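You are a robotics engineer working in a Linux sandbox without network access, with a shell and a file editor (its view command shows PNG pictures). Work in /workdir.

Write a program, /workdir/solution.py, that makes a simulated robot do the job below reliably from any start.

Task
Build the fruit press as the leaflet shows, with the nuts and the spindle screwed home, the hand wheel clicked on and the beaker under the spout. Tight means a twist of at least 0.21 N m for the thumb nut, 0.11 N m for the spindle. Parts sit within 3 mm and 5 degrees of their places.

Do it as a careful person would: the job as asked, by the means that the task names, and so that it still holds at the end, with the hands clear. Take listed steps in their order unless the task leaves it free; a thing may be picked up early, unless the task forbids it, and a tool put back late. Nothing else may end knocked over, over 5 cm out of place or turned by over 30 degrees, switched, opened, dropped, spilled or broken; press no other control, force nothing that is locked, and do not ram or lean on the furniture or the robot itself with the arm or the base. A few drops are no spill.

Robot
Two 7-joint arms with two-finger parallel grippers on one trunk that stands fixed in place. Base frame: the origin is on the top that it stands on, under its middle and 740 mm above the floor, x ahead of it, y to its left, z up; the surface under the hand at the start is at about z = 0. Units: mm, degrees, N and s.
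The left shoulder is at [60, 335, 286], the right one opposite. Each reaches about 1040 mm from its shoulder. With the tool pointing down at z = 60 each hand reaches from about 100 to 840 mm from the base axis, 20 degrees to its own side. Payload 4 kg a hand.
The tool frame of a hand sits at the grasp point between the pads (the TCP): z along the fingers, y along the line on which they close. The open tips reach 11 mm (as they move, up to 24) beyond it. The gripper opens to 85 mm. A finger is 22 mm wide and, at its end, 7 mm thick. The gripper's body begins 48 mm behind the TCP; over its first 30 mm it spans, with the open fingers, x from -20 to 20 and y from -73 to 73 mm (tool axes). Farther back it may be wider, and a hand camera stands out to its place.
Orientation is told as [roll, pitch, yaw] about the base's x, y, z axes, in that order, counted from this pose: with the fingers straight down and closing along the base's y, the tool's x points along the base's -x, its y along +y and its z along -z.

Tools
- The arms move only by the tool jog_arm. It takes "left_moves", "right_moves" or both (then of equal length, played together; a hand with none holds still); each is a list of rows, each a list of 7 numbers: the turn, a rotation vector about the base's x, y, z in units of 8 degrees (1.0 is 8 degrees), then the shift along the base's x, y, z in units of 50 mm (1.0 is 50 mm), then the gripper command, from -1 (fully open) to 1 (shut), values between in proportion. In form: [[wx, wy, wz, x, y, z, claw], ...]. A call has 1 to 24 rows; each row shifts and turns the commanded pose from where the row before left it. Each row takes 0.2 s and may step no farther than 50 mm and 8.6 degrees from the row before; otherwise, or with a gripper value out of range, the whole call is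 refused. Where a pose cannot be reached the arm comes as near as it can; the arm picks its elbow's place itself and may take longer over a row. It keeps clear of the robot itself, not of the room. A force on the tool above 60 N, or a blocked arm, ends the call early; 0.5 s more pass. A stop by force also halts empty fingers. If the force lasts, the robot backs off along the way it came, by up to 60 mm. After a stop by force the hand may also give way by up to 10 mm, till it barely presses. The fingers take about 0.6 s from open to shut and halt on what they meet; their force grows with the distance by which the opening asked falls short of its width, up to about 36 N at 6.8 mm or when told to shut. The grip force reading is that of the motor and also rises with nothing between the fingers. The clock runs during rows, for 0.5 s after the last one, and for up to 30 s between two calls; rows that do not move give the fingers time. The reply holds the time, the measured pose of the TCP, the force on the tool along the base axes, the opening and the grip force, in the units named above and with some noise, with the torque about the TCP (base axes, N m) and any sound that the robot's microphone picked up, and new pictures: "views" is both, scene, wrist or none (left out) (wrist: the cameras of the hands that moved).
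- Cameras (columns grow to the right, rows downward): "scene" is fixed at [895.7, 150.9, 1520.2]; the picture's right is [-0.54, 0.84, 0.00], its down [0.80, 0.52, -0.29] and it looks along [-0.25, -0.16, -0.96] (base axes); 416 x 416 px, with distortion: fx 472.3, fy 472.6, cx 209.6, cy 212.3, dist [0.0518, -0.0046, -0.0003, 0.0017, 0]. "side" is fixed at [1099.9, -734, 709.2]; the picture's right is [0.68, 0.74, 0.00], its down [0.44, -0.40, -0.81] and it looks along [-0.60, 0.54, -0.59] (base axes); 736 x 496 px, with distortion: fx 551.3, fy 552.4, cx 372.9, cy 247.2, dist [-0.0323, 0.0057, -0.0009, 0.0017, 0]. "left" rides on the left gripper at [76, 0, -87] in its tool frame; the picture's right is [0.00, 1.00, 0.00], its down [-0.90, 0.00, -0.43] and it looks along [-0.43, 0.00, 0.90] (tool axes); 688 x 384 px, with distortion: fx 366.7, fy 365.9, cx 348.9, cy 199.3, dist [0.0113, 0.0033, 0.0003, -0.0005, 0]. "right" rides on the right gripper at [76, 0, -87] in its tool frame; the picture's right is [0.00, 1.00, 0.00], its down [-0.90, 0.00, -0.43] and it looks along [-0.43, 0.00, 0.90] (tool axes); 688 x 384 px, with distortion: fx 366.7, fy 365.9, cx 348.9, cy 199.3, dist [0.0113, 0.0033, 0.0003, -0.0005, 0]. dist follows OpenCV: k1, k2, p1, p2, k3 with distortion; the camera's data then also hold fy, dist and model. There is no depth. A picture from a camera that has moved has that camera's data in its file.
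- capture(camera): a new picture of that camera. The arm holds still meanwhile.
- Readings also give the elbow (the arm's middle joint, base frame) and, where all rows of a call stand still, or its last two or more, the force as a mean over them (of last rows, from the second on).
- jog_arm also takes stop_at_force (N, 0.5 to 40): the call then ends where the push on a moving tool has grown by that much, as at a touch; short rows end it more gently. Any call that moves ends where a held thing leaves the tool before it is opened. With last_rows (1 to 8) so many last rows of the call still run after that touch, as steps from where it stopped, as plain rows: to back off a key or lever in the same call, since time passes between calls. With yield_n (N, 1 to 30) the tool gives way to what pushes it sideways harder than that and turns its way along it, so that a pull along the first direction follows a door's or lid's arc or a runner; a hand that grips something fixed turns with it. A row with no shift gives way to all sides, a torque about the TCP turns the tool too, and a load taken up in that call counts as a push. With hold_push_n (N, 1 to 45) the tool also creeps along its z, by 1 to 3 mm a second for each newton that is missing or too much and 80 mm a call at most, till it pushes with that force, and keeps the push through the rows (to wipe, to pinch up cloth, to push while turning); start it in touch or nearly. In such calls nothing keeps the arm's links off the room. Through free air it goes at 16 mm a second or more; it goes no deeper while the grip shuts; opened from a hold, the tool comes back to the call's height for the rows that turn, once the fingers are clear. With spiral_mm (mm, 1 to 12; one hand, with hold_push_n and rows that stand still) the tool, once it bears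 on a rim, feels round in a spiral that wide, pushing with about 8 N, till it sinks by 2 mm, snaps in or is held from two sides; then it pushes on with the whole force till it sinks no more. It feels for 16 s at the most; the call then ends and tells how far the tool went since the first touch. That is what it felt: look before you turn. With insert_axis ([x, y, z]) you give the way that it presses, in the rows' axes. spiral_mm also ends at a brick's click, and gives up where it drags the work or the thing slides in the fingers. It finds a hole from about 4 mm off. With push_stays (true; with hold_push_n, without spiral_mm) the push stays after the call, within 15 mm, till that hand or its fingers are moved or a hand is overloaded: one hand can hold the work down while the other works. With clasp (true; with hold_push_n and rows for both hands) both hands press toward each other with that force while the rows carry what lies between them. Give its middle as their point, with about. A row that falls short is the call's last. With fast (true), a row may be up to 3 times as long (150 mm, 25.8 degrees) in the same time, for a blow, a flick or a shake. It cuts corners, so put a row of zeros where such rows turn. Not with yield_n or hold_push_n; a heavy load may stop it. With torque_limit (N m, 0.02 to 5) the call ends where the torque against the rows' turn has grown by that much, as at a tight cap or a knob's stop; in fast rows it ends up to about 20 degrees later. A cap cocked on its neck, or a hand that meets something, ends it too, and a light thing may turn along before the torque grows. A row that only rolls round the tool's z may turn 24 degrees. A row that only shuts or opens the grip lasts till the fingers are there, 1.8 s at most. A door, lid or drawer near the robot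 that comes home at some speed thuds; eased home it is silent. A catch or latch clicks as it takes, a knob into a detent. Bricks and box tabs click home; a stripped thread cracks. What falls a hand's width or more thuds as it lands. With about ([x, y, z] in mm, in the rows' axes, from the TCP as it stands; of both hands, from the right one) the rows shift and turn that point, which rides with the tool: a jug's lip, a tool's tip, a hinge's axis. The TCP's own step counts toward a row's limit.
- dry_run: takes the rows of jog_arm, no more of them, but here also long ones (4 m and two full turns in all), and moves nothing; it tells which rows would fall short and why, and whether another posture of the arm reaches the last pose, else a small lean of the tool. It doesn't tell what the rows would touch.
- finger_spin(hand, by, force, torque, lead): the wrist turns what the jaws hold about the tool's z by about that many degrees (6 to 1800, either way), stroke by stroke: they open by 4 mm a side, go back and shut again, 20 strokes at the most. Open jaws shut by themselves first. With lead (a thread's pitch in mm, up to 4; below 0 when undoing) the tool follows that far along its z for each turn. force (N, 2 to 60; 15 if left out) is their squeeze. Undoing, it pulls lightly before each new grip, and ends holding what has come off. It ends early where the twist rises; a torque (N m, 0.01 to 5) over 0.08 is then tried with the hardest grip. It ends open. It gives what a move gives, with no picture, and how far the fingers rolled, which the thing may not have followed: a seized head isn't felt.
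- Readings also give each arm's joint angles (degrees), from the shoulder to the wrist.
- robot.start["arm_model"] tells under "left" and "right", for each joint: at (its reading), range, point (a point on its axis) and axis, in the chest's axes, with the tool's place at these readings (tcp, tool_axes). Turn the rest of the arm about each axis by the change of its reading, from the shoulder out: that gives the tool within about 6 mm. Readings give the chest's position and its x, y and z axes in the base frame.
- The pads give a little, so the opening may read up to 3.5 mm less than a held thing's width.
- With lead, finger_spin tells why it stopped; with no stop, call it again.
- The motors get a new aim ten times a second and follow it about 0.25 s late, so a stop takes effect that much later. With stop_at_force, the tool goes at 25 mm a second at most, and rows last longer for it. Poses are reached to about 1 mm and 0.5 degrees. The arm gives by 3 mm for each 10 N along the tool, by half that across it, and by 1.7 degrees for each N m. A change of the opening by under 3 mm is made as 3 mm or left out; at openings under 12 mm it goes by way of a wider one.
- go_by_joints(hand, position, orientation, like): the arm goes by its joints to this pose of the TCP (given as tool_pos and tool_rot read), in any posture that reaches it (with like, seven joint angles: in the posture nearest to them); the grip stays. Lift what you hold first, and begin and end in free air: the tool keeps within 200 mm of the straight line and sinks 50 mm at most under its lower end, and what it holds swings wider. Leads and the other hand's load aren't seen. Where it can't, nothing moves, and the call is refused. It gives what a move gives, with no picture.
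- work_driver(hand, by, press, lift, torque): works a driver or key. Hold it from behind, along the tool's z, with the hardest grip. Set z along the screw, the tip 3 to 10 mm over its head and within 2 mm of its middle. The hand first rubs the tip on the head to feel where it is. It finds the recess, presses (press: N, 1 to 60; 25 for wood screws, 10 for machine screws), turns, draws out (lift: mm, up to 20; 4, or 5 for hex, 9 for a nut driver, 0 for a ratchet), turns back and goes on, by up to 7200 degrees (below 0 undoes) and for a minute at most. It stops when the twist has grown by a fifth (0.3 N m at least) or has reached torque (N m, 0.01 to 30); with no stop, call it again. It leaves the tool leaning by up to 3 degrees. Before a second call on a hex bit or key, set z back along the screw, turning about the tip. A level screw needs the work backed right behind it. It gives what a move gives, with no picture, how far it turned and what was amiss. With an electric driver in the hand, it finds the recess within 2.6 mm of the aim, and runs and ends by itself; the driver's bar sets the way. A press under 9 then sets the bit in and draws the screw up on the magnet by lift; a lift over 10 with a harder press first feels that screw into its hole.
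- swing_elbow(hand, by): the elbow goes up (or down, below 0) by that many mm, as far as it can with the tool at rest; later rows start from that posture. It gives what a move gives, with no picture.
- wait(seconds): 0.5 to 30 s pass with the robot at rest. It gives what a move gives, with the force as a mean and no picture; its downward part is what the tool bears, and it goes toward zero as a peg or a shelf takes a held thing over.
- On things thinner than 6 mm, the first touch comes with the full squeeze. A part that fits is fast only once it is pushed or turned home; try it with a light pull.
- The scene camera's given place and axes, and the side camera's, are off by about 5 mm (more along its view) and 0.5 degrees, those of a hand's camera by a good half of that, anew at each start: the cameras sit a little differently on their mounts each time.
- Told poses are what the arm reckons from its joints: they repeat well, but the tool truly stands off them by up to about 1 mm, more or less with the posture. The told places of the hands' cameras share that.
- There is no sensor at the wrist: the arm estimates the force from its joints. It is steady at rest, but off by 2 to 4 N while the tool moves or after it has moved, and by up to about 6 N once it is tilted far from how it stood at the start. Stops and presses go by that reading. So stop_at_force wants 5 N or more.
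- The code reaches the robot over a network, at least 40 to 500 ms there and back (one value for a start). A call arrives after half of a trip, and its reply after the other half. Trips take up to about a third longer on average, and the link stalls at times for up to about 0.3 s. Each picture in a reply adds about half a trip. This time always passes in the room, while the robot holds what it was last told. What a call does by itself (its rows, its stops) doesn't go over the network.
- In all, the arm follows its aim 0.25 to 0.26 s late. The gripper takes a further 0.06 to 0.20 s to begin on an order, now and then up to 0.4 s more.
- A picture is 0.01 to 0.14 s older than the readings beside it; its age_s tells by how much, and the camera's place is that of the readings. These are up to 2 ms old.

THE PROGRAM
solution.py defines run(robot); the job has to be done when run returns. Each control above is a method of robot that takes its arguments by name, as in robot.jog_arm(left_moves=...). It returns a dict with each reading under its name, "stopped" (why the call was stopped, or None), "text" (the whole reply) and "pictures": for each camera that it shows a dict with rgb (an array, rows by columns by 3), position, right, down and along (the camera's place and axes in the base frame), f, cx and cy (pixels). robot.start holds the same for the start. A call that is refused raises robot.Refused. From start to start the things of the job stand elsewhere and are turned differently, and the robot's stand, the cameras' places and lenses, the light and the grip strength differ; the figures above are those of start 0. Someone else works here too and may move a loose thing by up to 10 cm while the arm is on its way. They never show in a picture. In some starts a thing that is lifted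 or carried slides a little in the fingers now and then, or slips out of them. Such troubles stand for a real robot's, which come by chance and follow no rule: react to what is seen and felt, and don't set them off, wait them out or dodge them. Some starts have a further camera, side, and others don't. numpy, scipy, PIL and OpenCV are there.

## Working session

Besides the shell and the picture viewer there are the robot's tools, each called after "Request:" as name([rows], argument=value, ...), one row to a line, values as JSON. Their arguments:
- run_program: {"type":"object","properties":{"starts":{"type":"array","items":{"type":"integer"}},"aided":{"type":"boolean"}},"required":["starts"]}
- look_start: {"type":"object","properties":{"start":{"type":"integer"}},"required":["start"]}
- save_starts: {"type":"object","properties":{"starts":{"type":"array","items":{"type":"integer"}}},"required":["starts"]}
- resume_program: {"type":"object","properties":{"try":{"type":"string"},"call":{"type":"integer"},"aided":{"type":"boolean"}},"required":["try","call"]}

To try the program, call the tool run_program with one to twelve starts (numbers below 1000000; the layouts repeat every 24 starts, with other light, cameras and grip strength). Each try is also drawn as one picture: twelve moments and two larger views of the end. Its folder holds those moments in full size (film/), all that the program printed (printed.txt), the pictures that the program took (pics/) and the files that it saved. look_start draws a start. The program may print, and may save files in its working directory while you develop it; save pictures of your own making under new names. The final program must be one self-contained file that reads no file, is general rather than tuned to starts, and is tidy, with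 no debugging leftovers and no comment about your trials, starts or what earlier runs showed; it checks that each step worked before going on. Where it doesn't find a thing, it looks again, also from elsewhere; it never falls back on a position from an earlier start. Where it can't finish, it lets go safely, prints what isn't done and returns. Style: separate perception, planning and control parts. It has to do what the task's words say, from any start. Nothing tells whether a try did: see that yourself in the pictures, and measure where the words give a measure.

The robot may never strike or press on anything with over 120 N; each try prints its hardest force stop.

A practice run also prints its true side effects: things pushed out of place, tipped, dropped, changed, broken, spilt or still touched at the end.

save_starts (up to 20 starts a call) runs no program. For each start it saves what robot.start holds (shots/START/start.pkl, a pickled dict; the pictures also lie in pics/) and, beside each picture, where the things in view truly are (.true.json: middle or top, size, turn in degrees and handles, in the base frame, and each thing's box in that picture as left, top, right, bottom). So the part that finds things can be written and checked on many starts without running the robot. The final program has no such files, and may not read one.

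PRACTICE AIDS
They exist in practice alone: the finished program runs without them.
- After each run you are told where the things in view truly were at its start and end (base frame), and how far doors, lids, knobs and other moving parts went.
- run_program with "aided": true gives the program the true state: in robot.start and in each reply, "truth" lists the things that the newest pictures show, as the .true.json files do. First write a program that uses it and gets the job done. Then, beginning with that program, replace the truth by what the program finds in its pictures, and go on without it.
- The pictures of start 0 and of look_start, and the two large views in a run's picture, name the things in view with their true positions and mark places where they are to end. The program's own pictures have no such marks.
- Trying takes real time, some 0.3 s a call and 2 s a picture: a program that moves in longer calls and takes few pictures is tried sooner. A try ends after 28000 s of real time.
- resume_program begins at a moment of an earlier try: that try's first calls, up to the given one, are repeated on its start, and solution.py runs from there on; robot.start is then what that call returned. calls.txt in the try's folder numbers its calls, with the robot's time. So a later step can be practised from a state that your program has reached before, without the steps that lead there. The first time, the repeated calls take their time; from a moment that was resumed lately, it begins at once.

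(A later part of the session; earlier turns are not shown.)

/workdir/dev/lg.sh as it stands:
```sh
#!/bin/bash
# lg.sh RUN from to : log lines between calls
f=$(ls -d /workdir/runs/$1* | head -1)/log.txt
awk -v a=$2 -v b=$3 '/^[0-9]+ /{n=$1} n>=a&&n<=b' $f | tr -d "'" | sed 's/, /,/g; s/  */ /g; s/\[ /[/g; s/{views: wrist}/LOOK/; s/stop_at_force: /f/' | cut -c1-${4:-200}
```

```bash
cd /workdir/dev; ./lg.sh 023_start140 310 380 220; cat lib.py; cat ex10.py
```

```text
310 t890 l jog16 p[621.1,602.3,291.4] r[5.2,-5.9,-20.5] F[0.1,-0.2,-1.1] w85.1 J -7 44 48 54 -34 86 -116
311 t891 l jog1 LOOK p[620.9,602.9,292.0] r[5.2,-5.9,-20.6] F[0.5,-0.4,-1.2] w85.1 J -7 44 48 54 -34 86 -116
 fit#168 v305 leafletx1 sup 0.00 ext 0 d[-0. -0. 0.] [0. 0. 0.] -> [416. -18.7 0. ] -3.7 mid[319.7 -12.6 131.5]
 hunt#6
## hunt beam 413 [747. 583. 10.] 1
 fit#169 v311 beakerx1 sup 0.85 ext 38 d[0.7 -0.3 0. ] [0. 0. 0.] -> [769.7 333.1 0. ] -27.9 mid[769.7 333.1 23.6]
 fit#170 v311 wheelx1 sup 0.79 ext 91 d[0.1 -0.4 0. ] [0. 0. -0.1] -> [627.4 618.6 0. ] 52.0 mid[627.4 618.6 14.5]
 fit#171 v307 nutx1 sup 0.92 ext 53 d[-0.3 -0.1 0. ] [0.1 -0.2 0.8] -> [728.1 415.9 7.5] 20.9 mid[736.4 422.8 12.7]
 fit#172 v307 nutx1 sup 0.74 ext 62 d[-0.1 -0.4 0. ] [0. 0. 0.] -> [600.9 449.5 0. ] 0.0 mid[600.9 449.5 12. ]
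==== step 11 beam TRANSFER at call 311 cpu 246
## PLAN beam left 2.58 32 1.07 base
312 t918 l jog24 p[708.1,586.6,214.0] r[-13.3,1.4,166.6] F[-0.9,0.2,0.1] w66.1 J -11 54 18 41 -4 78 35
313 t921 l jog11 p[745.8,579.0,179.3] r[-3.5,-17.3,92.1] F[-0.9,1.2,0.9] w66.1 J -12 62 8 28 9 82 102
314 t922 l jog1 LOOK p[745.9,579.2,179.8] r[-3.6,-17.3,92.2] F[-1.0,1.2,0.9] w66.1 J -12 62 8 28 9 82 102
 fit#173 v314 beamx1 sup 0.87 ext 184 d[-0.4 0.3 0. ] [0. 0. -0.1] -> [747. 582.7 0. ] -178.4 mid[747. 582.7 10. ]
315 t925 l jog5 p[747.2,578.9,57.4] r[-0.2,-16.2,91.7] F[-1.5,-0.3,-0.1] w45.9 J -12 72 7 30 9 75 100
316 t926 l jog1 LOOK p[747.2,578.9,57.6] r[-0.2,-16.2,91.7] F[-1.5,-0.3,-0.3] w45.9 J -12 72 7 30 9 75 100
 fit#174 v316 beamx1 sup 0.90 ext 225 d[0.5 -0.7 0. ] [0. 0. 0.1] -> [746.5 583.3 0. ] -178.3 mid[746.5 583.3 10. ]
317 t928 l jog6 {f9} p[746.7,578.8,28.4] r[-0.1,-16.2,91.7] F[-1.4,0.3,-0.1] w45.9 J -12 73 7 31 9 72 99
318 t930 l jog1 p[746.7,578.9,29.0] r[-0.2,-15.7,91.7] F[-1.3,-0.6,-0.6] w31.9 J -12 73 7 31 9 72 100
## grip beam 31.9
319 t932 l jog6 {f20} p[746.0,578.9,58.3] r[-0.2,-15.7,91.7] F[-1.4,-0.1,-4.3] w31.9 J -12 71 7 30 9 75 100
320 t939 l jog24 p[658.2,437.7,286.7] r[-7.1,-18.0,92.2] F[-0.9,1.0,-5.5] w31.9 J 3 37 9 61 12 75 90
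321 t943 l jog15 p[527.5,224.9,310.0] r[-0.2,-15.8,90.0] F[-0.7,-0.1,-5.2] w31.9 J 26 27 6 72 12 86 69
322 t944 l jog1 LOOK p[527.7,225.6,309.8] r[-0.1,-15.8,90.0] F[-0.7,-0.1,-5.1] w31.9 J 26 27 6 72 12 86 69
 fit#175 v322 beamx1 sup 0.88 ext 129 d[0.6 0.1 -0.6] [0. -0.4 0.1] -> [527.7 229.4 281.2] 179.9 mid[527.7 229.3 291.2]
 fit#176 v322 basex12 sup 0.66 ext 260 d[0.7 -2.3 -0. ] [0. 0. -1.1] -> [528.7 228.3 -0. ] -1.0 mid[558.6 227.7 123.5]
323 t948 l jog6 p[528.9,224.9,279.2] r[-0.2,-15.3,89.0] F[-1.0,0.7,-4.5] w31.9 J 25 28 6 77 12 80 69
324 t950 l jog6 {f9} p[529.0,225.2,264.2] r[-0.4,-16.0,89.0] F[0.0,-0.2,-2.4] w31.9 STOP6: force J 26 29 6 79 13 78 68
325 t951 l jog12 {f7} p[529.2,225.3,264.2] r[0.0,-15.9,88.9] F[-0.6,-0.8,-3.2] w31.9 STOP4: force J 25 29 6 78 12 79 68
## touched 20.6
326 t953 l jog12 {f13} p[529.1,225.4,264.3] r[-0.1,-15.5,88.9] F[-0.3,-0.9,-3.8] w31.9 STOP5: force J 25 29 6 78 12 78 68
## pushed 20.7
327 t954 l jog3 p[527.8,225.2,268.9] r[0.5,-14.8,89.5] F[1.3,-0.7,-31.2] w31.9 J 24 29 5 77 12 80 68
328 t956 l jog2 p[529.3,224.5,271.7] r[0.8,-15.4,88.8] F[1.9,-1.4,-39.7] w31.9 J 25 29 5 76 12 81 68
329 t958 l jog6 p[532.4,227.0,353.0] r[-3.1,-15.7,89.5] F[0.1,0.8,-0.8] w0.0 STOP6: the held thing left the tool J 25 25 5 68 14 89 70
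## Trying again,as the left arm was stopped: stopped in row 6 (left hand): the held thing left the tool; the commanded pose is now the measured one.
==== step 11 beam EMPTY at call 329 cpu 251
330 t960 l jog3 p[532.2,226.0,351.5] r[-2.9,-15.6,89.4] F[-1.3,0.5,-0.7] w0.0 J 25 25 5 68 14 89 70
 LOSE beam [533.1 229.7 332.9]
331 t961 l jog1 p[532.2,226.0,351.5] r[-2.9,-15.6,89.4] F[-1.3,0.5,-0.7] w45.6 J 25 25 5 68 14 89 70
332 t963 l jog5 p[529.7,226.5,387.1] r[-3.0,-15.6,89.4] F[-1.3,0.9,-0.5] w45.6 J 25 25 5 62 14 96 72
==== step 11 beam SEARCH beam False at call 332 cpu 251
333 t966 l jog12 p[448.5,185.4,390.5] r[-0.2,0.3,27.2] F[-1.2,-0.2,-0.4] w45.6 J 13 14 -10 75 2 91 130
334 t968 l jog1 LOOK p[448.2,185.6,390.0] r[-0.1,0.4,27.2] F[-1.3,-0.2,-0.7] w85.1 J 13 14 -10 75 2 91 130
335 t971 l jog13 p[561.6,138.3,389.8] r[0.3,0.1,107.5] F[-1.2,0.3,-0.9] w85.1 J 24 33 7 46 -4 101 54
336 t972 l jog1 LOOK p[561.3,138.3,390.1] r[0.3,0.1,107.5] F[-1.2,0.2,-0.7] w85.1 J 24 33 7 46 -4 101 54
337 t977 l jog18 p[598.0,301.6,389.7] r[-0.3,0.0,-132.6] F[-1.1,-0.2,-1.7] w85.1 J 16 35 32 46 -18 103 -40
338 t978 l jog1 LOOK p[598.0,301.2,389.8] r[-0.3,0.0,-132.7] F[-1.1,-0.1,-1.7] w85.1 J 16 35 32 46 -18 103 -40
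339 t982 l jog13 p[475.1,305.8,390.2] r[0.2,-0.2,-52.4] F[-1.6,-0.5,-1.5] w85.1 J 39 17 50 77 -13 92 -118
340 t983 l jog1 LOOK p[475.2,305.6,389.8] r[0.2,-0.1,-52.5] F[-1.6,-0.5,-1.6] w85.1 J 39 17 50 77 -13 92 -118
 fit#177 v334 leafletx1 sup 0.77 ext 688 d[0.2 -0.3 0. ] [0. 0. 0.] -> [416.2 -18.9 0. ] -3.6 mid[319.9 -12.8 131.5]
 hunt#7
## hunt beam 479 [527. 231. 225.] 180
 fit#178 v338 basex12 sup 0.67 ext 662 d[-2. 1.9 -0. ] [0. 0. 0.3] -> [526.7 230.1 -0. ] -0.7 mid[556.6 229.7 123.5]
 fit#179 v334 rackx1 sup 0.89 ext 338 d[1.5 -1.1 0. ] [0. 0. 0.] -> [709.3 -12.3 0. ] -0.6 mid[709.3 -12.3 9.5]
 fit#180 v336 beakerx1 sup 0.78 ext 75 d[-1.7 0.6 0. ] [0. 0. 0.] -> [768.4 334.5 0. ] -27.9 mid[768.4 334.5 23.6]
 fit#181 v336 wheelx1 sup 0.86 ext 51 d[-0.7 0.7 0. ] [0. 0. 0.1] -> [626.4 618.5 0. ] 52.1 mid[626.4 618.5 14.5]
 fit#182 v340 nutx1 sup 0.79 ext 42 d[-0.6 0.6 -0. ] [-0. 0.1 -0.7] -> [727.2 416.3 7.5] 20.1 mid[735.6 423.1 12.6]
 fit#183 v340 nutx1 sup 0.81 ext 48 d[-0.9 0.7 0. ] [0. 0. 0.] -> [600. 450.2 0. ] 0.0 mid[600. 450.2 12. ]
==== step 11 beam TRANSFER at call 340 cpu 278
## PLAN beam left 0.54 32 0.0 base
341 t1016 l jog24 p[516.7,243.4,391.7] r[-0.2,0.2,128.4] F[-1.3,-0.9,-0.3] w66.4 J 21 21 16 66 -6 94 46
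342 t1018 l jog6 p[525.9,229.7,392.5] r[-0.2,0.2,89.7] F[-1.0,-0.6,-1.2] w66.4 J 16 22 8 62 -3 95 81
343 t1019 l jog1 LOOK p[525.8,229.7,392.5] r[-0.2,0.2,89.8] F[-1.1,-0.7,-1.2] w66.4 J 16 22 8 62 -3 95 81
 fit#184 v343 beamx1 sup 0.83 ext 215 d[-0.1 -0.4 -0. ] [0. 0. 0.2] -> [527.3 230.9 214.9] 179.8 mid[527.3 230.9 224.9]
344 t1021 l jog5 p[526.2,230.7,267.8] r[-0.2,0.2,89.8] F[-0.4,-0.4,0.0] w46.5 J 16 24 6 82 -3 73 81
345 t1022 l jog1 LOOK p[526.1,230.7,268.0] r[-0.3,0.2,89.8] F[-0.4,-0.4,-0.1] w46.5 J 16 24 6 83 -3 73 81
 fit#185 v345 beamx1 sup 0.80 ext 205 d[0.3 0.1 0. ] [0. 0. 0.] -> [527. 230.8 214.9] 179.8 mid[527. 230.9 224.9]
346 t1024 l jog5 {f9} p[526.6,230.7,243.0] r[-0.2,0.2,89.8] F[-1.6,0.3,-0.3] w46.5 J 16 26 6 86 -3 69 81
347 t1026 l jog1 p[526.8,230.8,243.4] r[-0.2,0.2,89.7] F[-1.3,0.6,-0.5] w31.9 J 16 26 6 85 -3 69 81
## grip beam 31.9
348 t1028 l jog6 {f20} p[526.6,230.7,273.9] r[-0.3,0.2,89.8] F[-1.4,1.0,-5.3] w31.9 J 17 24 8 82 -4 74 82
349 t1030 l jog4 p[526.8,231.1,308.8] r[-0.3,0.2,89.8] F[-1.4,0.3,-5.3] w31.9 J 17 23 8 77 -3 80 81
350 t1031 l jog1 LOOK p[526.9,230.7,308.1] r[-0.2,0.2,89.8] F[-1.4,0.3,-5.5] w31.9 J 17 23 8 77 -3 80 81
 fit#186 v350 beamx1 sup 0.84 ext 131 d[-0.6 -0.1 0.5] [-0. -0.8 0.1] -> [527.1 231.5 279. ] 179.8 mid[527.1 231.4 289. ]
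 fit#187 v350 basex12 sup 0.64 ext 355 d[0.7 -1.6 0. ] [0. 0. -0.8] -> [527.4 228.8 0. ] -1.5 mid[557.3 228.1 123.5]
351 t1034 l jog6 p[527.5,228.3,279.4] r[0.2,0.8,88.8] F[-1.1,0.2,-4.8] w31.9 J 16 24 7 80 -4 75 82
352 t1036 l jog6 {f9} p[528.1,228.6,273.5] r[-0.2,0.8,88.6] F[-2.3,-0.1,-1.7] w31.9 STOP4: force J 16 24 7 82 -4 74 83
353 t1037 l jog17 {f7} p[527.1,228.3,273.6] r[-0.3,0.8,88.7] F[-2.1,0.0,-2.8] w31.9 STOP4: force J 16 24 7 82 -4 74 82
## touched 29.5
354 t1039 l jog16 {f13} p[527.4,228.5,273.6] r[0.3,0.8,88.7] F[-1.8,1.3,-2.8] w31.9 STOP4: force J 16 25 7 81 -4 75 82
## pushed 29.5
355 t1040 l jog2 p[527.4,228.3,283.2] r[0.2,0.9,88.7] F[-0.9,0.1,-4.4] w31.9 J 16 24 6 80 -4 76 82
356 t1041 l jog1 p[527.4,228.1,282.1] r[-0.2,0.8,88.1] F[-1.2,0.2,-4.0] w31.9 J 16 24 6 80 -3 75 83
357 t1043 l jog4 p[527.1,228.3,309.3] r[-0.3,0.8,88.2] F[-1.2,-0.2,-4.5] w31.9 J 16 23 6 77 -3 80 82
358 t1044 l jog1 LOOK p[527.3,228.3,308.6] r[-0.3,0.8,88.2] F[-1.2,-0.2,-4.5] w31.9 J 16 23 6 77 -3 80 82
 fit#188 v358 beamx1 sup 0.81 ext 128 d[0.2 0.2 -0.1] [-0. -0.6 -0.2] -> [527.4 228.7 279.6] 178.4 mid[527.4 228.6 289.6]
 fit#189 v358 basex12 sup 0.63 ext 359 d[-0.1 0.1 0. ] [0. 0. 0.] -> [527.3 228.9 0. ] -1.5 mid[557.2 228.1 123.5]
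359 t1048 l jog6 p[527.6,228.8,279.6] r[0.0,1.8,88.2] F[0.9,-0.5,-4.3] w31.9 J 15 24 6 81 -4 75 84
360 t1049 l jog6 {f9} p[528.2,229.2,273.2] r[-0.2,1.3,88.3] F[-0.8,0.3,-2.0] w31.9 STOP4: force J 15 24 6 82 -4 74 83
361 t1051 l jog17 {f7} p[527.3,228.5,273.5] r[-0.3,1.4,88.2] F[0.1,-0.4,-3.3] w31.9 STOP4: force J 15 24 6 82 -4 74 83
## touched 29.5
362 t1052 l jog16 {f13} p[527.7,228.9,273.4] r[0.2,1.4,88.3] F[-1.2,0.1,-2.7] w31.9 STOP4: force J 15 24 6 81 -4 74 83
## pushed 29.4
363 t1057 l jog2 {hold_push_n: 12,spiral_mm: 3,insert_axis: [np.float64(0.0),np.float64(0.0),np.float64(-1.0)]} p[527.5,229.3,263.7] r[0.0,-1.1,88.2] F[-0.4,1.0,-2.3] w31.9 STOP2: it sank and bears again,or is held from 
## groped 19.8
364 t1058 l jog3 p[526.6,229.0,267.9] r[0.7,-1.7,88.5] F[3.3,-2.8,-30.6] w31.9 J 17 25 6 81 -1 75 80
365 t1060 l jog2 p[526.2,230.1,273.9] r[0.7,1.3,87.8] F[-1.3,0.5,-39.6] w31.9 J 14 25 5 81 -4 75 83
366 t1062 l jog6 p[528.0,229.7,277.1] r[3.6,1.2,88.1] F[-1.2,2.1,-14.3] w31.9 STOP6: the arm was blocked stops so far: 1 J 13 27 4 77 -4 80 83
## Trying again,as the left arm was stopped: stopped in row 6 (left hand): the arm was blocked; the commanded pose is now the measured one.
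==== step 11 beam EMPTY at call 366 cpu 283
367 t1064 l jog3 p[528.2,229.7,277.6] r[3.8,1.2,88.1] F[-1.0,2.5,-12.7] w31.9 stops so far: 1 J 13 27 4 77 -4 80 83
368 t1070 l jog24 p[510.6,476.4,297.0] r[0.7,3.4,-167.5] F[18.4,-5.7,-4.0] w33.3 stops so far: 1 J 2 22 31 83 -13 75 18
369 t1072 l jog11 p[511.5,486.1,204.5] r[0.5,4.2,-166.8] F[-3.1,-0.8,-4.3] w36.4 STOP7: the force on the tool passed its limit at 60 N (the readings are from after the stop) stops so far: 2,the hardest at 60 N J 0 27 29 
## Trying again,as the left arm was stopped: stopped in row 7 (left hand): the force on the tool passed its limit at 60 N (the readings are from after the stop); the commanded pose is now the measured one.
==== step 11 beam EMPTY at call 369 cpu 284
370 t1073 l jog3 p[510.2,485.6,203.7] r[0.5,4.0,-166.7] F[-2.4,0.3,-4.1] w36.4 stops so far: 2,the hardest at 60 N J 0 27 29 94 -16 59 21
371 t1076 l jog13 p[507.4,485.6,195.8] r[0.1,3.8,-161.3] F[-3.4,-0.1,0.9] w41.7 STOP10: the force on the tool passed its limit at 60 N (the readings are from after the stop) stops so far: 3,the hardest at 60 N J 1 27 30 
## Trying again,as the left arm was stopped: stopped in row 10 (left hand): the force on the tool passed its limit at 60 N (the readings are from after the stop); the commanded pose is now the measured one.
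==== step 11 beam EMPTY at call 371 cpu 284
372 t1078 l jog3 p[507.4,485.6,195.8] r[0.1,3.8,-161.3] F[-1.4,0.5,-0.7] w41.7 stops so far: 3,the hardest at 60 N J 1 27 30 96 -16 57 15
373 t1081 l jog13 p[506.5,485.3,194.1] r[0.2,3.6,-160.8] F[-3.6,-0.4,2.0] w44.0 STOP9: the force on the tool passed its limit at 60 N (the readings are from after the stop) stops so far: 4,the hardest at 60 N J 0 27 29 9
## Trying again,as the left arm was stopped: stopped in row 9 (left hand): the force on the tool passed its limit at 60 N (the readings are from after the stop); the commanded pose is now the measured one.
==== step 11 beam EMPTY at call 373 cpu 284
374 t1082 l jog3 p[506.6,485.4,194.1] r[0.2,3.7,-160.8] F[-3.8,-0.5,1.6] w44.0 stops so far: 4,the hardest at 60 N J 0 27 29 96 -16 57 15
375 t1085 l jog13 p[508.4,486.5,188.3] r[-0.2,4.2,-159.7] F[-3.1,-0.7,1.5] w51.2 STOP10: the force on the tool passed its limit at 72 N (the readings are from after the stop) stops so far: 5,the hardest at 72 N J 0 28 29
## Trying again,as the left arm was stopped: stopped in row 10 (left hand): the force on the tool passed its limit at 72 N (the readings are from after the stop); the commanded pose is now the measured one.
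==== step 11 beam EMPTY at call 375 cpu 285
376 t1087 l jog3 p[508.5,486.6,188.3] r[-0.3,4.3,-159.8] F[-2.8,-0.6,1.6] w51.2 stops so far: 5,the hardest at 72 N J 0 28 29 97 -16 55 13
377 t1090 l jog12 p[506.6,485.6,188.4] r[0.0,3.6,-160.3] F[-2.6,0.8,0.8] w50.4 STOP9: the force on the tool passed its limit at 60 N (the readings are from after the stop) stops so far: 6,the hardest at 72 N J 0 28 28 96
## Trying again,as the left arm was stopped: stopped in row 9 (left hand): the force on the tool passed its limit at 60 N (the readings are from after the stop); the commanded pose is now the measured one.
==== step 11 beam EMPTY at call 377 cpu 285
378 t1091 l jog3 p[506.7,485.7,188.4] r[-0.1,3.6,-160.3] F[-3.1,0.7,1.4] w50.4 stops so far: 6,the hardest at 72 N J 0 28 28 96 -16 56 14
379 t1094 l jog12 p[506.2,485.5,188.5] r[-0.2,3.6,-160.3] F[-2.4,-0.4,1.7] w50.4 STOP9: the force on the tool passed its limit at 60 N (the readings are from after the stop) stops so far: 7,the hardest at 72 N J 0 28 28 
## Trying again,as the left arm was stopped: stopped in row 9 (left hand): the force on the tool passed its limit at 60 N (the readings are from after the stop); the commanded pose is now the measured one.
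==== step 11 beam EMPTY at call 379 cpu 286
380 t1095 l jog3 p[506.2,485.6,188.5] r[-0.3,3.7,-160.4] F[-2.5,-0.4,1.9] w50.4 stops so far: 7,the hardest at 72 N J 0 28 28 96 -15 56 14
import glob,json,pickle,sys,time,re,os
import builtins
for _f in sorted(glob.glob('/workdir/dev/src/[0-9]*.py')): exec(compile(open(_f).read(),_f,'exec'))
def debug(*a): print(*a)
np.set_printoptions(suppress=True,precision=2,linewidth=170)
def picture(f):
    f=f[:-4] if f.endswith('.png') else f
    p=json.load(open(f+'.json')); p['rgb']=cv2.imread(f+'.png')[...,::-1].copy(); return p
def load(f,mount=np.eye(4),opening=85):
    v=View(picture(f),mount)
    if 'left' in f or 'right' in f: v.hand=Thing('hand',hand_shape(opening),v.told@inverse(CAMERA_IN_TOOL))
    return v
def truth(folder):
    T={}
    for f in glob.glob(folder+'/000_*.true.json'):
        d=json.load(open(f)); d=d if isinstance(d,list) else d.get('things',d)
        for t in d: T[(t['name'],tuple(t['centre']))]=t
    return list(T.values())
def wire(v,things,scale=2,box=None):
    """picture with the outlines that ray casting predicts"""
    h,w=v.rgb.shape[:2]; x0,y0,x1,y1=box or (0,0,w,h)
    U,V=np.meshgrid(np.arange(x0*scale,x1*scale),np.arange(y0*scale,y1*scale))
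    px=np.c_[(U.ravel()+.5)/scale-.5,(V.ravel()+.5)/scale-.5]
    out=[v.cast(things,px[i:i+100000]) for i in range(0,len(px),100000)]
    d,n,m=(np.concatenate(x) for x in zip(*out)); d=d.reshape(U.shape); n=n.reshape(*U.shape,3); m=m.reshape(U.shape)
    e=np.zeros(U.shape,bool)
    e[:,1:]|=(m[:,1:]!=m[:,:-1])|((n[:,1:]*n[:,:-1]).sum(2)<.88)|(np.abs(d[:,1:]-d[:,:-1])>5)
    e[1:]|=(m[1:]!=m[:-1])|((n[1:]*n[:-1]).sum(2)<.88)|(np.abs(d[1:]-d[:-1])>5)
    im=cv2.resize(v.rgb[y0:y1,x0:x1,::-1],None,fx=scale,fy=scale,interpolation=cv2.INTER_CUBIC).clip(0,255).astype(np.uint8)
    im[e&((U+V)%4<2)]=(0,255,0)
    return im
def hcat(ims):
    h=max(i.shape[0] for i in ims)
    return np.hstack([np.pad(i,((0,h-i.shape[0]),(0,4),(0,0))) for i in ims])
def vcat(ims):
    w=max(i.shape[1] for i in ims)
    return np.vstack([np.pad(i,((0,4),(0,w-i.shape[1]),(0,0))) for i in ims])
M21=nudge([-0.06,3.4,3.26,0.09,-0.25,0.11])
P21=shift(504,252.07)@turn(z=9.5)
def truth_things(items):
    out=[]
    for t in items:
        n,(x,y,z),a=t['name'],t['centre'],t.get('yaw',0) or 0
        if n=='fruit press base': out.append(Thing('base',BASE,shift(x,y)@turn(z=a-90)@shift(-28.5)))
        elif n=='stave': out.append(Thing('stave',STAVE,shift(x,y,z-51)@turn(z=a+90)))
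        elif n=='cross beam': out.append(Thing('beam',BEAM,shift(x,y,z-10)@turn(z=a+90)))
        elif n=='black hoop': out.append(Thing(n,BLACK_HOOP,shift(x,y,z-8)@turn(z=a-90)))
        elif n=='brass hoop': out.append(Thing(n,BRASS_HOOP,shift(x,y,z-8)@turn(z=a-90)))
        elif n=='plunger': out.append(Thing(n,PLUNGER,shift(x,y,z-51)))
        elif n=='thumb nut': out.append(Thing('nut',NUT,shift(x,y,z-12)))
        elif n=='juice beaker': out.append(Thing('beaker',BEAKER,shift(x,y,z-24)))
    st=[t for t in out if t.name=='stave']
    if len(st)==8:
        c=np.mean([t.pose[:3,3] for t in st],0); out.append(Thing('rack',RACK,shift(c[0],c[1])@turn(z=heading(st[0].pose))))
    return out
def dots(o,scale=2,box=None,im=None):
    v=o.view; h,w=v.rgb.shape[:2]
    if im is None: im=cv2.resize(v.rgb[...,::-1],None,fx=scale,fy=scale,interpolation=cv2.INTER_CUBIC).clip(0,255).astype(np.uint8)
    if len(o.points):
        off,tr=o.matches(np.zeros(len(o.points)),.8)
        for p,t in zip(o.pixels,tr/o.weights.clip(1e-6)):
            cv2.circle(im,tuple(int(round(x)) for x in (p+.5)*scale-.5),1,(0,255,0) if t>.4 else (255,0,255),-1)
    if box=='auto' and len(o.points):
        a=np.maximum(o.pixels.min(0)-15,0)*scale; b=(o.pixels.max(0)+15)*scale; im=im[int(a[1]):int(b[1]),int(a[0]):int(b[0])]
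    return im
def pstr(T): return '(%.2f %.2f %.2f | %.2f %.2f %.2f)'%(*T[:3,3],*Rotation.from_matrix(T[:3,:3]).as_euler('xyz',degrees=True))
from scipy.spatial import cKDTree
def dimfit(make,p0,views,poses,others=None,sig=(1,1,1,.2,.2,.3),psig=3,rounds=4,first=(4,4,1,0,0,3),show=True):
    """fits the dimensions p0 (dict) of make(p) with a loose pose per view"""
    names=list(p0); p=np.array([p0[k] for k in names],float); start=p.copy()
    mk=lambda p: make(type('P',(),dict(zip(names,p))))
    lines=lambda sh:[np.vstack(x) for x in zip(*(s.lines() for s in sh.solids))]
    poses=[P.copy() for P in poses]; others=others or [[]]*len(views); sig=np.array(sig,float)
    sh=mk(p)
    if first is not None:
        for i,v in enumerate(views): poses[i]=fit([v],[Thing('x',sh,poses[i])],others[i],poses[i]@shift(*sh.middle),first).motion@poses[i]
    pri=np.zeros((len(views),6))
    for rd in range(rounds):
        sh=mk(p); S,E=lines(sh); L=norm(E-S,axis=1); cnt=np.where(L>8.6,np.round(L/2.5),1).astype(int)
        line=np.repeat(np.arange(len(S)),cnt); share=np.concatenate([(np.arange(n)+.5)/n for n in cnt])[:,None]
        pts=S[line]*(1-share)+E[line]*share; tree=cKDTree(pts); D=[]
        for k in range(len(p)):
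            q=p.copy(); q[k]+=.01; S2,E2=lines(mk(q)); D.append(((S2[line]*(1-share)+E2[line]*share)-pts)/.01)
        D=np.array(D); n=len(p)+6*len(views); J=[]; O=[]
        for i,v in enumerate(views):
            o=Outline(v,[Thing('x',sh,poses[i])],others[i],8); fr=poses[i]@shift(*sh.middle); r=o.rates(fr)
            idx=tree.query(moved(inverse(poses[i]),o.points))[1]
            j=np.zeros((len(idx),n)); j[:,:len(p)]=np.einsum('knd,nd->nk',D[:,idx],r[:,:3]); j[:,len(p)+6*i:len(p)+6*i+6]=r*sig
            J.append(j); O.append(o)
        x=np.zeros(n)
        for blur in ((3,2.5,2,1.5) if rd==0 else (2,1.5,1.2,1)) if rd<2 else (1.2,1,.8,.8):
            A=np.diag(np.r_[np.full(len(p),1/psig**2),np.ones(n-len(p))]); b=np.r_[(start-p)/psig**2,-pri.ravel()]; sup=0;ext=0
            for o,j in zip(O,J):
                off,t=o.matches(j@x,blur); A=A+j.T@(j*t[:,None]); b=b+j.T@(off*t); sup+=t.sum(); ext+=o.weights.sum()
            x=np.linalg.solve(A,b)
        p=p+x[:len(p)]; d=x[len(p):].reshape(-1,6); pri+=d
        for i in range(len(views)):
            poses[i]=poses[i]@shift(*sh.middle)@nudge(d[i]*sig)@shift(*-sh.middle)
    sd=np.sqrt(np.diag(np.linalg.inv(A)))
    print('support %.2f'%(sup/ext),' '.join('%s=%.2f(%.2f)'%z for z in zip(names,p,sd)))
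    if show:
        for P in poses: print('  ',pstr(P))
    return mk(p),poses
class Run:
    def __init__(s,name):
        s.dir=glob.glob(f'/workdir/runs/{name}*')[0]; d=pickle.load(open(s.dir+'/dump.pkl','rb')); s.records=d['records']; s.states=d['states']
        s.files=sorted(glob.glob(s.dir+'/pics/*[te].json')); s.files=[f for f in s.files if 'true' not in f]
        s.pos=np.array([json.load(open(f))['position'] for f in s.files]); s.mount=None; s.shots='/workdir/shots/%d/pics'%(int(s.dir.split('start')[-1])%24)
        s.views={v[0]:v for r in s.records for v in r['views']}
    def file(s,n): return s.files[norm(s.pos-s.views[n][1][:3,3],axis=1).argmin()][:-5]
    def view(s,n):
        _,told,pose,hand=s.views[n]; f=s.file(n); v=View(picture(f)); v.rgb*=s.gain(f.split('_')[-1]); v.pose=pose if s.mount is None else told@s.mount; v.number=n
        if hand: v.hand=Thing('hand',hand_shape(round(hand[1])),hand[0])
        return v
    def gain(s,cam):
        G=s.__dict__.setdefault('gains',{})
        if cam not in G:
            c=Camera()
            for f in sorted(glob.glob(s.dir+f'/pics/*_{cam}.png'))[:6]: c.view(picture(f))
            G[cam]=np.exp(-np.median(c.casts,0)).astype(np.float32) if c.casts and not os.environ.get('NOWB') else 1
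        return G[cam]
    def rec(s,i):
        r=s.records[i]; un=lambda L:[Thing(n,globals()[sh],p) for n,sh,p in L]
        return [s.view(v[0]) for v in r['views']],un(r['things']),un(r['others']),r['frame'],r['spread'],r['motion']
    def find(s,name): return [i for i,r in enumerate(s.records) if r['things'][0][0]==name and r['views'][0][3] is not None and r['views'][0][0]>13]
def crop(v,thing,scale=3,pad=14,overlay=None):
    px=v.project(moved(thing.pose,thing.shape.corners)); h,w=v.rgb.shape[:2]
    x0,y0=np.clip(px.min(0)-pad,0,[w-8,h-8]).astype(int); x1,y1=np.clip(px.max(0)+pad,8,[w,h]).astype(int)
    return wire(v,overlay,scale,(x0,y0,x1,y1)) if overlay else cv2.resize(v.rgb[y0:y1,x0:x1,::-1],None,fx=scale,fy=scale,interpolation=cv2.INTER_CUBIC).clip(0,255).astype(np.uint8)
def recal(R):
    ids=[i for i in R.find('base') if len(R.records[i]['things'])==1 and R.records[i]['spread'][0]==6]
    V=[R.rec(i)[0][0] for i in ids]; _,T,O,*_=R.rec(ids[0]); b=T[0]; b.pose[2,3]=0
    R.mount,b.pose=calibrate(V,b,O); R.base=b; return R
def table_views(Rs,name,shape,period=0,maxn=14,first=(5,5,0,0,0,6),until=None):
    """all views that show a thing still on the table"""
    out=[]
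    for R in Rs:
        seen=set(); tr=[t for t in truth_things(truth(R.shots)) if t.name==name]
        for i,r in enumerate(R.records):
            n=r['views'][0][0]
            if n in seen or n<14 or r['views'][0][3] is None: continue
            seen.add(n); V,T,O,fr,sp,mo=R.rec(i); v=V[0]
            for t in T+O:
                if t.name==name and abs(t.pose[2,3])<4:
                    P=t.pose.copy(); P[2,3]=0; P=shift(*P[:3,3])@turn(z=heading(P))
                    if tr: P=min(tr,key=lambda q:norm(q.pose[:3,3]-P[:3,3])).pose
                    th=Thing(name,shape,P)
                    if v.shows(moved(P,shape.corners)).mean()>.6:
                        oth=[o for o in T+O if o is not t]
                        f=fit([v],[th],oth,centre_frame(th),first if period else first[:3]+(0,0,0))
                        if f.support>.4: out.append((norm(v.pose[:3,3]-P[:3,3]),f.extent,v,f.motion@P,oth))
    out.sort(key=lambda o:-o[1]); return [o[2:] for o in out[:maxn]]
def show(views,shape,fn,n=5,scale=3,name='x'):
    ims=[]
    for v,P,O in views[:n]:
        t=Thing(name,shape,P); o=Outline(v,[t],O,4); ims.append(dots(o,scale,'auto'))
    cv2.imwrite('/workdir/tmp/'+fn,hcat(ims))
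def drops(name):
    R=Run(name); D=pickle.load(open(R.dir+'/drops.pkl','rb')); TR=pickle.load(open(R.dir+'/dump.pkl','rb'))['truth']
    for d in D:
        for v in d['views']: R.views[v[0]]=v
        d['V']=[R.view(v[0]) for v in d['views']]
        for v in d['V']: v.doubt=0
        d['K']=[Thing(n,globals()[sh],p) for n,sh,p in d['known']]
        d['truth']=[t for v in d['views'] for t in TR.get(v[0],[])]
    return R,D
def state(run,call):
    R=Run(run); s=R.states[call]; S=Scene(); T=S.things
    for t,(n,p,h,l,lost,sought,b) in zip(T,s['things']):
        t.pose,t.host,t.lift,t.lost,t.sought,t.built=p,None if h is None else T[h],l,lost,sought,None if b is None else STEPS[b]
    S.fixtures=[Thing('leaflet',LEAFLET,p) for p in s['fixtures']]; S.ground=list(s['ground'].astype(float))
    S.colours.update({k:[c.astype(np.float32) for c in v] for k,v in s['colours'].items()})
    limbs=[Limb([60,335*k,286]) for k in (1,-1)]
    for l,a in zip(limbs,s['arms']): l.shunned=list(a[5])
    return R,S,limbs
def lastviews(R,call,n=2,overlay=None,scale=1):
    ns=sorted(k for k in R.views if k<=call)[-n:]
    return [wire(R.view(k),overlay,scale) if overlay else R.view(k).rgb[...,::-1].astype(np.uint8) for k in ns]
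def huntviews(R,i,overlay=False):
    h=pickle.load(open(R.dir+'/dump.pkl','rb'))['hunts'][i]
    for v in h['views']: R.views[v[0]]=v
    V=[R.view(v[0]) for v in h['views']]
    part=Thing(h['part'][0],globals()[h['part'][1]],h['result'][1])
    return h,V,part
def pplan(p):
    return p and f"{p.part.name}@{p.part.middle.round()} {'L' if p.limb.shoulder[1]>0 else 'R'} cost {p.cost:.1f} w{p.grasp.width} -> {p.host and p.host.name} {p.target()[:3,3].round()} tilt {angle_between(p.target()[:3,2],UP):.0f}"
def topmap(S,extra=(),size=900,spots=()):
    im=np.full((size,size,3),255,np.uint8); k=size/1300
    P=lambda p:(int((650-p[1])*k),int((1000-p[0])*k))
    g=np.array(S.ground); h=g[ConvexHull(g).vertices]; cv2.polylines(im,[np.array([P(p) for p in h])],True,(200,200,200),1)
    for t in list(S.known())+list(extra):
        for s in t.shape.solids:
            c=moved(t.pose,s.rings.reshape(-1,3)); hull=cv2.convexHull(np.array([P(p) for p in c]))
            cv2.polylines(im,[hull],True,(0,0,255) if t in extra else (0,140,0) if t.fallen else (0,0,0),1)
    for y in (335,-335): cv2.circle(im,P((60,y)),6,(255,0,0),-1)
    for p in spots: cv2.circle(im,P(p),4,(255,0,255),-1)
    return im[:int(1050*k)]
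# ---- development only: drops parts on purpose
_drop = dict(k=None, steps=None, rng=None, jam=None)
_follow = Arm.follow
def _follow_and_drop(self, poses, **o):
    if self.load and _drop['k'] is not None:
        k = _drop['k']
        if k < len(poses):
            _drop['k'] = None
            if k > 5: _follow(self, poses[:k - 4], **o); poses = poses[k - 4:]; k = 4
            chain = [self.aim] + poses[:k + 3]; rows = []; width = self.opening
            for i, (a, b) in enumerate(zip(chain, chain[1:])):
                off, r = step_between(a, b); off = off * min(1, 49.8 / max(norm(off), 1e-9)); r = r * min(1, 8.55 / max(norm(r), 1e-9))
                rows.append([*(r / 8), *(off / 50), 1 if i < k else 1 - 2 * min(width + 9, 85) / 85])
            rows += [[0] * 6 + [rows[-1][6]]] * 2
            self.link.call('jog_arm', **{self.side + '_moves': np.round(rows, 5).tolist()})
            for pose in chain: self.yaw = self.stance_of(pose)[5]
            self.aim = self.tool; self.asked = 0; self.hold()
            log('DROP', self.load.name, (self.tool @ self.load.pose)[:3, 3])
            return 'a drop was injected'
        _drop['k'] -= len(poses)
    return _follow(self, poses, **o)
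Arm.follow = _follow_and_drop
_fetch = Handling.fetch
def _fetch_and_arm(self):
    if _drop['rng'] is None:
        rng = _drop['rng'] = np.random.default_rng(int(self.scene.base.pose[0, 3] * 100))
        _drop['steps'] = set(rng.permutation(8)[:DROPS[0]].tolist()) | set((8 + rng.permutation(9)[:DROPS[1]]).tolist()); _drop['jam'] = 0
        log('DROPS', sorted(_drop['steps']), 'jam', _drop['jam'])
    step = STEPS.index(self.scene.open_steps()[0]); _drop['k'] = None
    if self.plan.host is self.scene.base and step in _drop['steps']:
        _drop['steps'].discard(step); _drop['k'] = int(_drop['rng'].integers(3, 48))
    _fetch(self)
Handling.fetch = _fetch_and_arm
_screw = Handling.screw
def _screw_and_jam(self):
    _drop['k'] = None
    if STEPS.index(self.scene.open_steps()[0]) == _drop['jam']:
        _drop['jam'] = None; self.arm.load, self.part.pose = None, self.plan.target(self.seat.thread)
        self.arm.spin(480, self.seat.pitch, 0.3); raise Trouble('a jam was injected')
    _screw(self)
Handling.screw = _screw_and_jam
_build = Job.build
def _build_on(self):
    self.ACTIONS = 16
    for _ in range(4):
        try: return _build(self)
        except Failure as e:
            print('Giving up on a step:', e); self.leave(); S = self.scene; step = S.open_steps()[0]; Lookout.begin = lambda self: None
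            if step.name in ('beam', 'spindle'): return
            part = min((t for t in S.things if t.name == step.name and not t.built), key=lambda t: (not t.lost, not t.fallen))
            if not part.lost: S.fixtures.append(replace(part))
            part.pose, part.host, part.built, part.lost = S.base.pose @ step.pose, S.base, step, False
Job.build = _build_on
DROPS = 0, 3

_t0 = _time.time(); _adv2 = Job.advance
def _capped(self):
    if _time.time() - _t0 > 5600: log('CAPPED'); raise SystemExit
    return _adv2(self)
Job.advance = _capped
```

```bash
cd /workdir/dev; grep -n "basex\|calib\|DROP\|LOSE\|Trying" /workdir/runs/023_start140*/log.txt | cut -c1-170 | head -90; ls /workdir/runs/023_start140*; cat /workdir/runs/023_start140*/printed.txt | head -40
```

```text
12:   fit#0 v10 basex1 sup 0.75 ext 246 d[ 0.6 -1.8 -0.2] [ 0.   0.  -0.1] -> [530.7 228.2  -0.2] -0.1 mid[560.6 228.2 123.3]
13:   fit#1 v10 basex1 sup 0.71 ext 239 d[1.4 4.1 0.3] [0. 0. 2.] -> [530.9 228.3   0.3] 179.7 mid[501.  228.4 123.8]
14:   fit#2 v10 basex1 sup 0.55 ext 231 d[0.7 1.4 0.6] [ 0.  0. -1.] -> [531.2 228.2   0.6] 90.1 mid[531.1 258.2 124.1]
16:   fit#3 v10 basex1 sup 0.75 ext 246 d[ 0.  -0.  -0.1] [ 0.  0. -0.] -> [530.7 228.2  -0.1] -0.2 mid[560.6 228.1 123.4]
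17:   fit#4 v10 basex1 sup 0.72 ext 238 d[-0.1  0.1  0.1] [0.  0.  0.1] -> [530.8 228.2   0.1] 180.0 mid[500.9 228.2 123.6]
88:   fit#46 v17 basex1 sup 0.85 ext 572 d[-2.1  3.9  2.4] [ 0.2 -0.1  0.3] -> [528.9 232.4   2.4] 0.2 mid[558.5 232.1 125.9]
89:   fit#47 v19 basex1 sup 0.73 ext 905 d[-3.4  3.4  1.7] [0.2 0.3 0.1] -> [526.6 232.1   1.8] -0.0 mid[557.2 231.6 125.2]
90:   fit#48 v21 basex1 sup 0.80 ext 787 d[-4.4  1.   2.6] [-0.1  0.1  0.3] -> [526.2 228.9   2.7] 0.2 mid[556.2 229.2 126.1]
91:   fit#49 v24 basex1 sup 0.81 ext 833 d[-1.6 -0.3  2.5] [-0.2 -0.3  0.2] -> [529.6 227.3   2.4] 0.1 mid[558.9 227.9 126. ]
92:   fit#50 v26 basex1 sup 0.79 ext 774 d[-0.8  2.6  1.5] [ 0.3 -0.1  0.2] -> [530.1 231.4   1.4] 0.1 mid[559.7 230.8 125. ]
93:   fit#51 v17 basex1 sup 0.85 ext 572 d[ 0.2 -0.2  0.3] [ 0.  -0.1  0. ] -> [528.6 229.6   0.2] 0.1 mid[558.3 229.6 123.8]
94:   fit#52 v19 basex1 sup 0.73 ext 905 d[-0.1 -0.  -0.3] [ 0.1  0.2 -0.1] -> [527.7 229.9  -0.2] -0.1 mid[558.  229.7 123.2]
95:   fit#53 v21 basex1 sup 0.80 ext 786 d[-0.1  0.1  0.6] [ 0.  -0.1  0.1] -> [528.3 229.9   0.6] 0.1 mid[558.  229.9 124.1]
96:   fit#54 v24 basex1 sup 0.82 ext 823 d[ 0.1 -0.1  0.4] [-0.1 -0.1 -0. ] -> [528.6 229.5   0.3] 0.0 mid[558.2 229.7 123.9]
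97:   fit#55 v26 basex1 sup 0.80 ext 779 d[-0.2  0.2 -0.7] [ 0.2  0.  -0. ] -> [527.9 230.4  -0.6] 0.0 mid[557.9 230.  122.8]
100:DROPS [9, 10, 16] jam 0
117:   fit#61 v36 basex1 sup 0.81 ext 357 d[0.1 0.6 0. ] [ 0.   0.  -0.2] -> [528.2 230.4   0. ] -0.2 mid[558.1 230.4 123.5]
146:   fit#68 v53 basex2 sup 0.86 ext 499 d[ 0.2 -0.7  0. ] [0.  0.  0.3] -> [528.4 229.6   0. ] 0.2 mid[558.3 229.7 123.5]
175:   fit#75 v70 basex3 sup 0.79 ext 550 d[-0.1  0.2  0. ] [ 0.   0.  -0.1] -> [528.3 229.9   0. ] 0.0 mid[558.2 229.9 123.5]
205:   fit#82 v88 basex4 sup 0.62 ext 556 d[-0.5  0.2  0. ] [ 0.  0. -0.] -> [527.8 230.1   0. ] 0.0 mid[557.7 230.1 123.5]
233:   fit#89 v104 basex5 sup 0.76 ext 805 d[ 0.3 -0.2 -0. ] [0.  0.  0.1] -> [528.1 229.9  -0. ] 0.1 mid[558.  229.9 123.5]
262:   fit#96 v121 basex6 sup 0.73 ext 809 d[-0.4 -0.2  0. ] [0. 0. 0.] -> [527.7 229.7   0. ] 0.1 mid[557.6 229.8 123.5]
290:   fit#103 v137 basex7 sup 0.76 ext 898 d[0.3 0.4 0. ] [ 0.  0. -0.] -> [528.  230.2  -0. ] 0.1 mid[557.9 230.2 123.5]
319:   fit#110 v154 basex8 sup 0.70 ext 922 d[-0.2 -0.2  0. ] [0.  0.  0.1] -> [527.9 230.    0. ] 0.1 mid[557.8 230.  123.5]
330:   fit#112 v161 basex8 sup 0.70 ext 922 d[ 0.3 -0.  -0. ] [ 0.  0. -0.] -> [528.1 229.9  -0. ] 0.1 mid[558.  230.  123.5]
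353:## Trying again, as the left arm was stopped: stopped in row 11 (left hand): the held thing left the tool; the commanded pose is now the measured one.
356:   LOSE black hoop [465.6 451.9 253.8]
402:   fit#134 v197 basex9 sup 0.61 ext 734 d[-0.7  0.3  0. ] [ 0.  0. -0.] -> [527.5 230.2   0. ] 0.1 mid[557.4 230.3 123.5]
428:DROP brass hoop [559.8  19.2 269. ]
429:## Trying again, as the left arm was stopped: a drop was injected.
432:   LOSE brass hoop [559.8  19.2 276.9]
466:   fit#144 v236 basex10 sup 0.63 ext 681 d[ 0.2 -0.3  0. ] [ 0.  0. -0.] -> [527.7 230.    0. ] 0.1 mid[557.6 230.  123.5]
494:DROP plunger [536.  179.5 265.1]
495:## Trying again, as the left arm was stopped: a drop was injected.
498:   LOSE plunger [535.2 180.2 316.1]
513:   LOSE plunger [640.2 525.2  51. ]
531:   LOSE beaker [728.  318.4  23.6]
537:   LOSE nut [668.4 421.6  12. ]
559:   fit#164 v285 basex11 sup 0.54 ext 754 d[ 0.3  0.1 -0. ] [ 0.  0. -0.] -> [528. 230.  -0.] 0.0 mid[557.9 230.1 123.5]
583:## Trying again, as the left arm was stopped: stopped in row 6 (left hand): the held thing left the tool; the commanded pose is now the measured one.
586:   LOSE beam [746.7 581.7  39.7]
622:   fit#176 v322 basex12 sup 0.66 ext 260 d[ 0.7 -2.3 -0. ] [ 0.   0.  -1.1] -> [528.7 228.3  -0. ] -1.0 mid[558.6 227.7 123.5]
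632:## Trying again, as the left arm was stopped: stopped in row 6 (left hand): the held thing left the tool; the commanded pose is now the measured one.
635:   LOSE beam [533.1 229.7 332.9]
650:   fit#178 v338 basex12 sup 0.67 ext 662 d[-2.   1.9 -0. ] [0.  0.  0.3] -> [526.7 230.1  -0. ] -0.7 mid[556.6 229.7 123.5]
672:   fit#187 v350 basex12 sup 0.64 ext 355 d[ 0.7 -1.6  0. ] [ 0.   0.  -0.8] -> [527.4 228.8   0. ] -1.5 mid[557.3 228.1 123.5]
684:   fit#189 v358 basex12 sup 0.63 ext 359 d[-0.1  0.1  0. ] [0. 0. 0.] -> [527.3 228.9   0. ] -1.5 mid[557.2 228.1 123.5]
696:## Trying again, as the left arm was stopped: stopped in row 6 (left hand): the arm was blocked; the commanded pose is now the measured one.
701:## Trying again, as the left arm was stopped: stopped in row 7 (left hand): the force on the tool passed its limit at 60 N (the readings are from after the stop); the
705:## Trying again, as the left arm was stopped: stopped in row 10 (left hand): the force on the tool passed its limit at 60 N (the readings are from after the stop); th
709:## Trying again, as the left arm was stopped: stopped in row 9 (left hand): the force on the tool passed its limit at 60 N (the readings are from after the stop); the
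713:## Trying again, as the left arm was stopped: stopped in row 10 (left hand): the force on the tool passed its limit at 72 N (the readings are from after the stop); th
717:## Trying again, as the left arm was stopped: stopped in row 9 (left hand): the force on the tool passed its limit at 60 N (the readings are from after the stop); the
721:## Trying again, as the left arm was stopped: stopped in row 9 (left hand): the force on the tool passed its limit at 60 N (the readings are from after the stop); the
725:## Trying again, as the left arm was stopped: stopped in row 9 (left hand): the force on the tool passed its limit at 66 N (the readings are from after the stop); the
729:## Trying again, as the left arm was stopped: stopped in row 9 (left hand): the force on the tool passed its limit at 60 N (the readings are from after the stop); the
733:## Trying again, as the left arm was stopped: stopped in row 9 (left hand): the force on the tool passed its limit at 60 N (the readings are from after the stop); the
737:## Trying again, as the left arm was stopped: stopped in row 9 (left hand): the force on the tool passed its limit at 79 N (the readings are from after the stop); the
740:## Trying again, as the left arm was stopped: stopped in row 9 (left hand): the force on the tool passed its limit at 60 N (the readings are from after the stop); the
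742:   LOSE beam [505.5 485.5 170.7]
calls.txt
dump.pkl
film
film.png
log.txt
pics
printed.txt
solution.py
175 Trying again, as the left arm was stopped: stopped in row 11 (left hand): the held thing left the tool; the commanded pose is now 
214 Trying again, as the left arm was stopped: a drop was injected.
255 Trying again, as the left arm was stopped: a drop was injected.
300 Trying again, as the left arm was stopped: stopped in row 6 (left hand): the held thing left the tool; the commanded pose is now t
329 Trying again, as the left arm was stopped: stopped in row 6 (left hand): the held thing left the tool; the commanded pose is now t
366 Trying again, as the left arm was stopped: stopped in row 6 (left hand): the arm was blocked; the commanded pose is now the measur
369 Trying again, as the left arm was stopped: stopped in row 7 (left hand): the force on the tool passed its limit at 60 N (the readi
371 Trying again, as the left arm was stopped: stopped in row 10 (left hand): the force on the tool passed its limit at 60 N (the read
373 Trying again, as the left arm was stopped: stopped in row 9 (left hand): the force on the tool passed its limit at 60 N (the readi
375 Trying again, as the left arm was stopped: stopped in row 10 (left hand): the force on the tool passed its limit at 72 N (the read
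377 Trying again, as the left arm was stopped: stopped in row 9 (left hand): the force on the tool passed its limit at 60 N (the readi
385 Giving up on a step:
393 Not fitted: beam, nut, nut, spindle, wheel, beaker.
built 11 calls 393 real 2107 cpu 287
```

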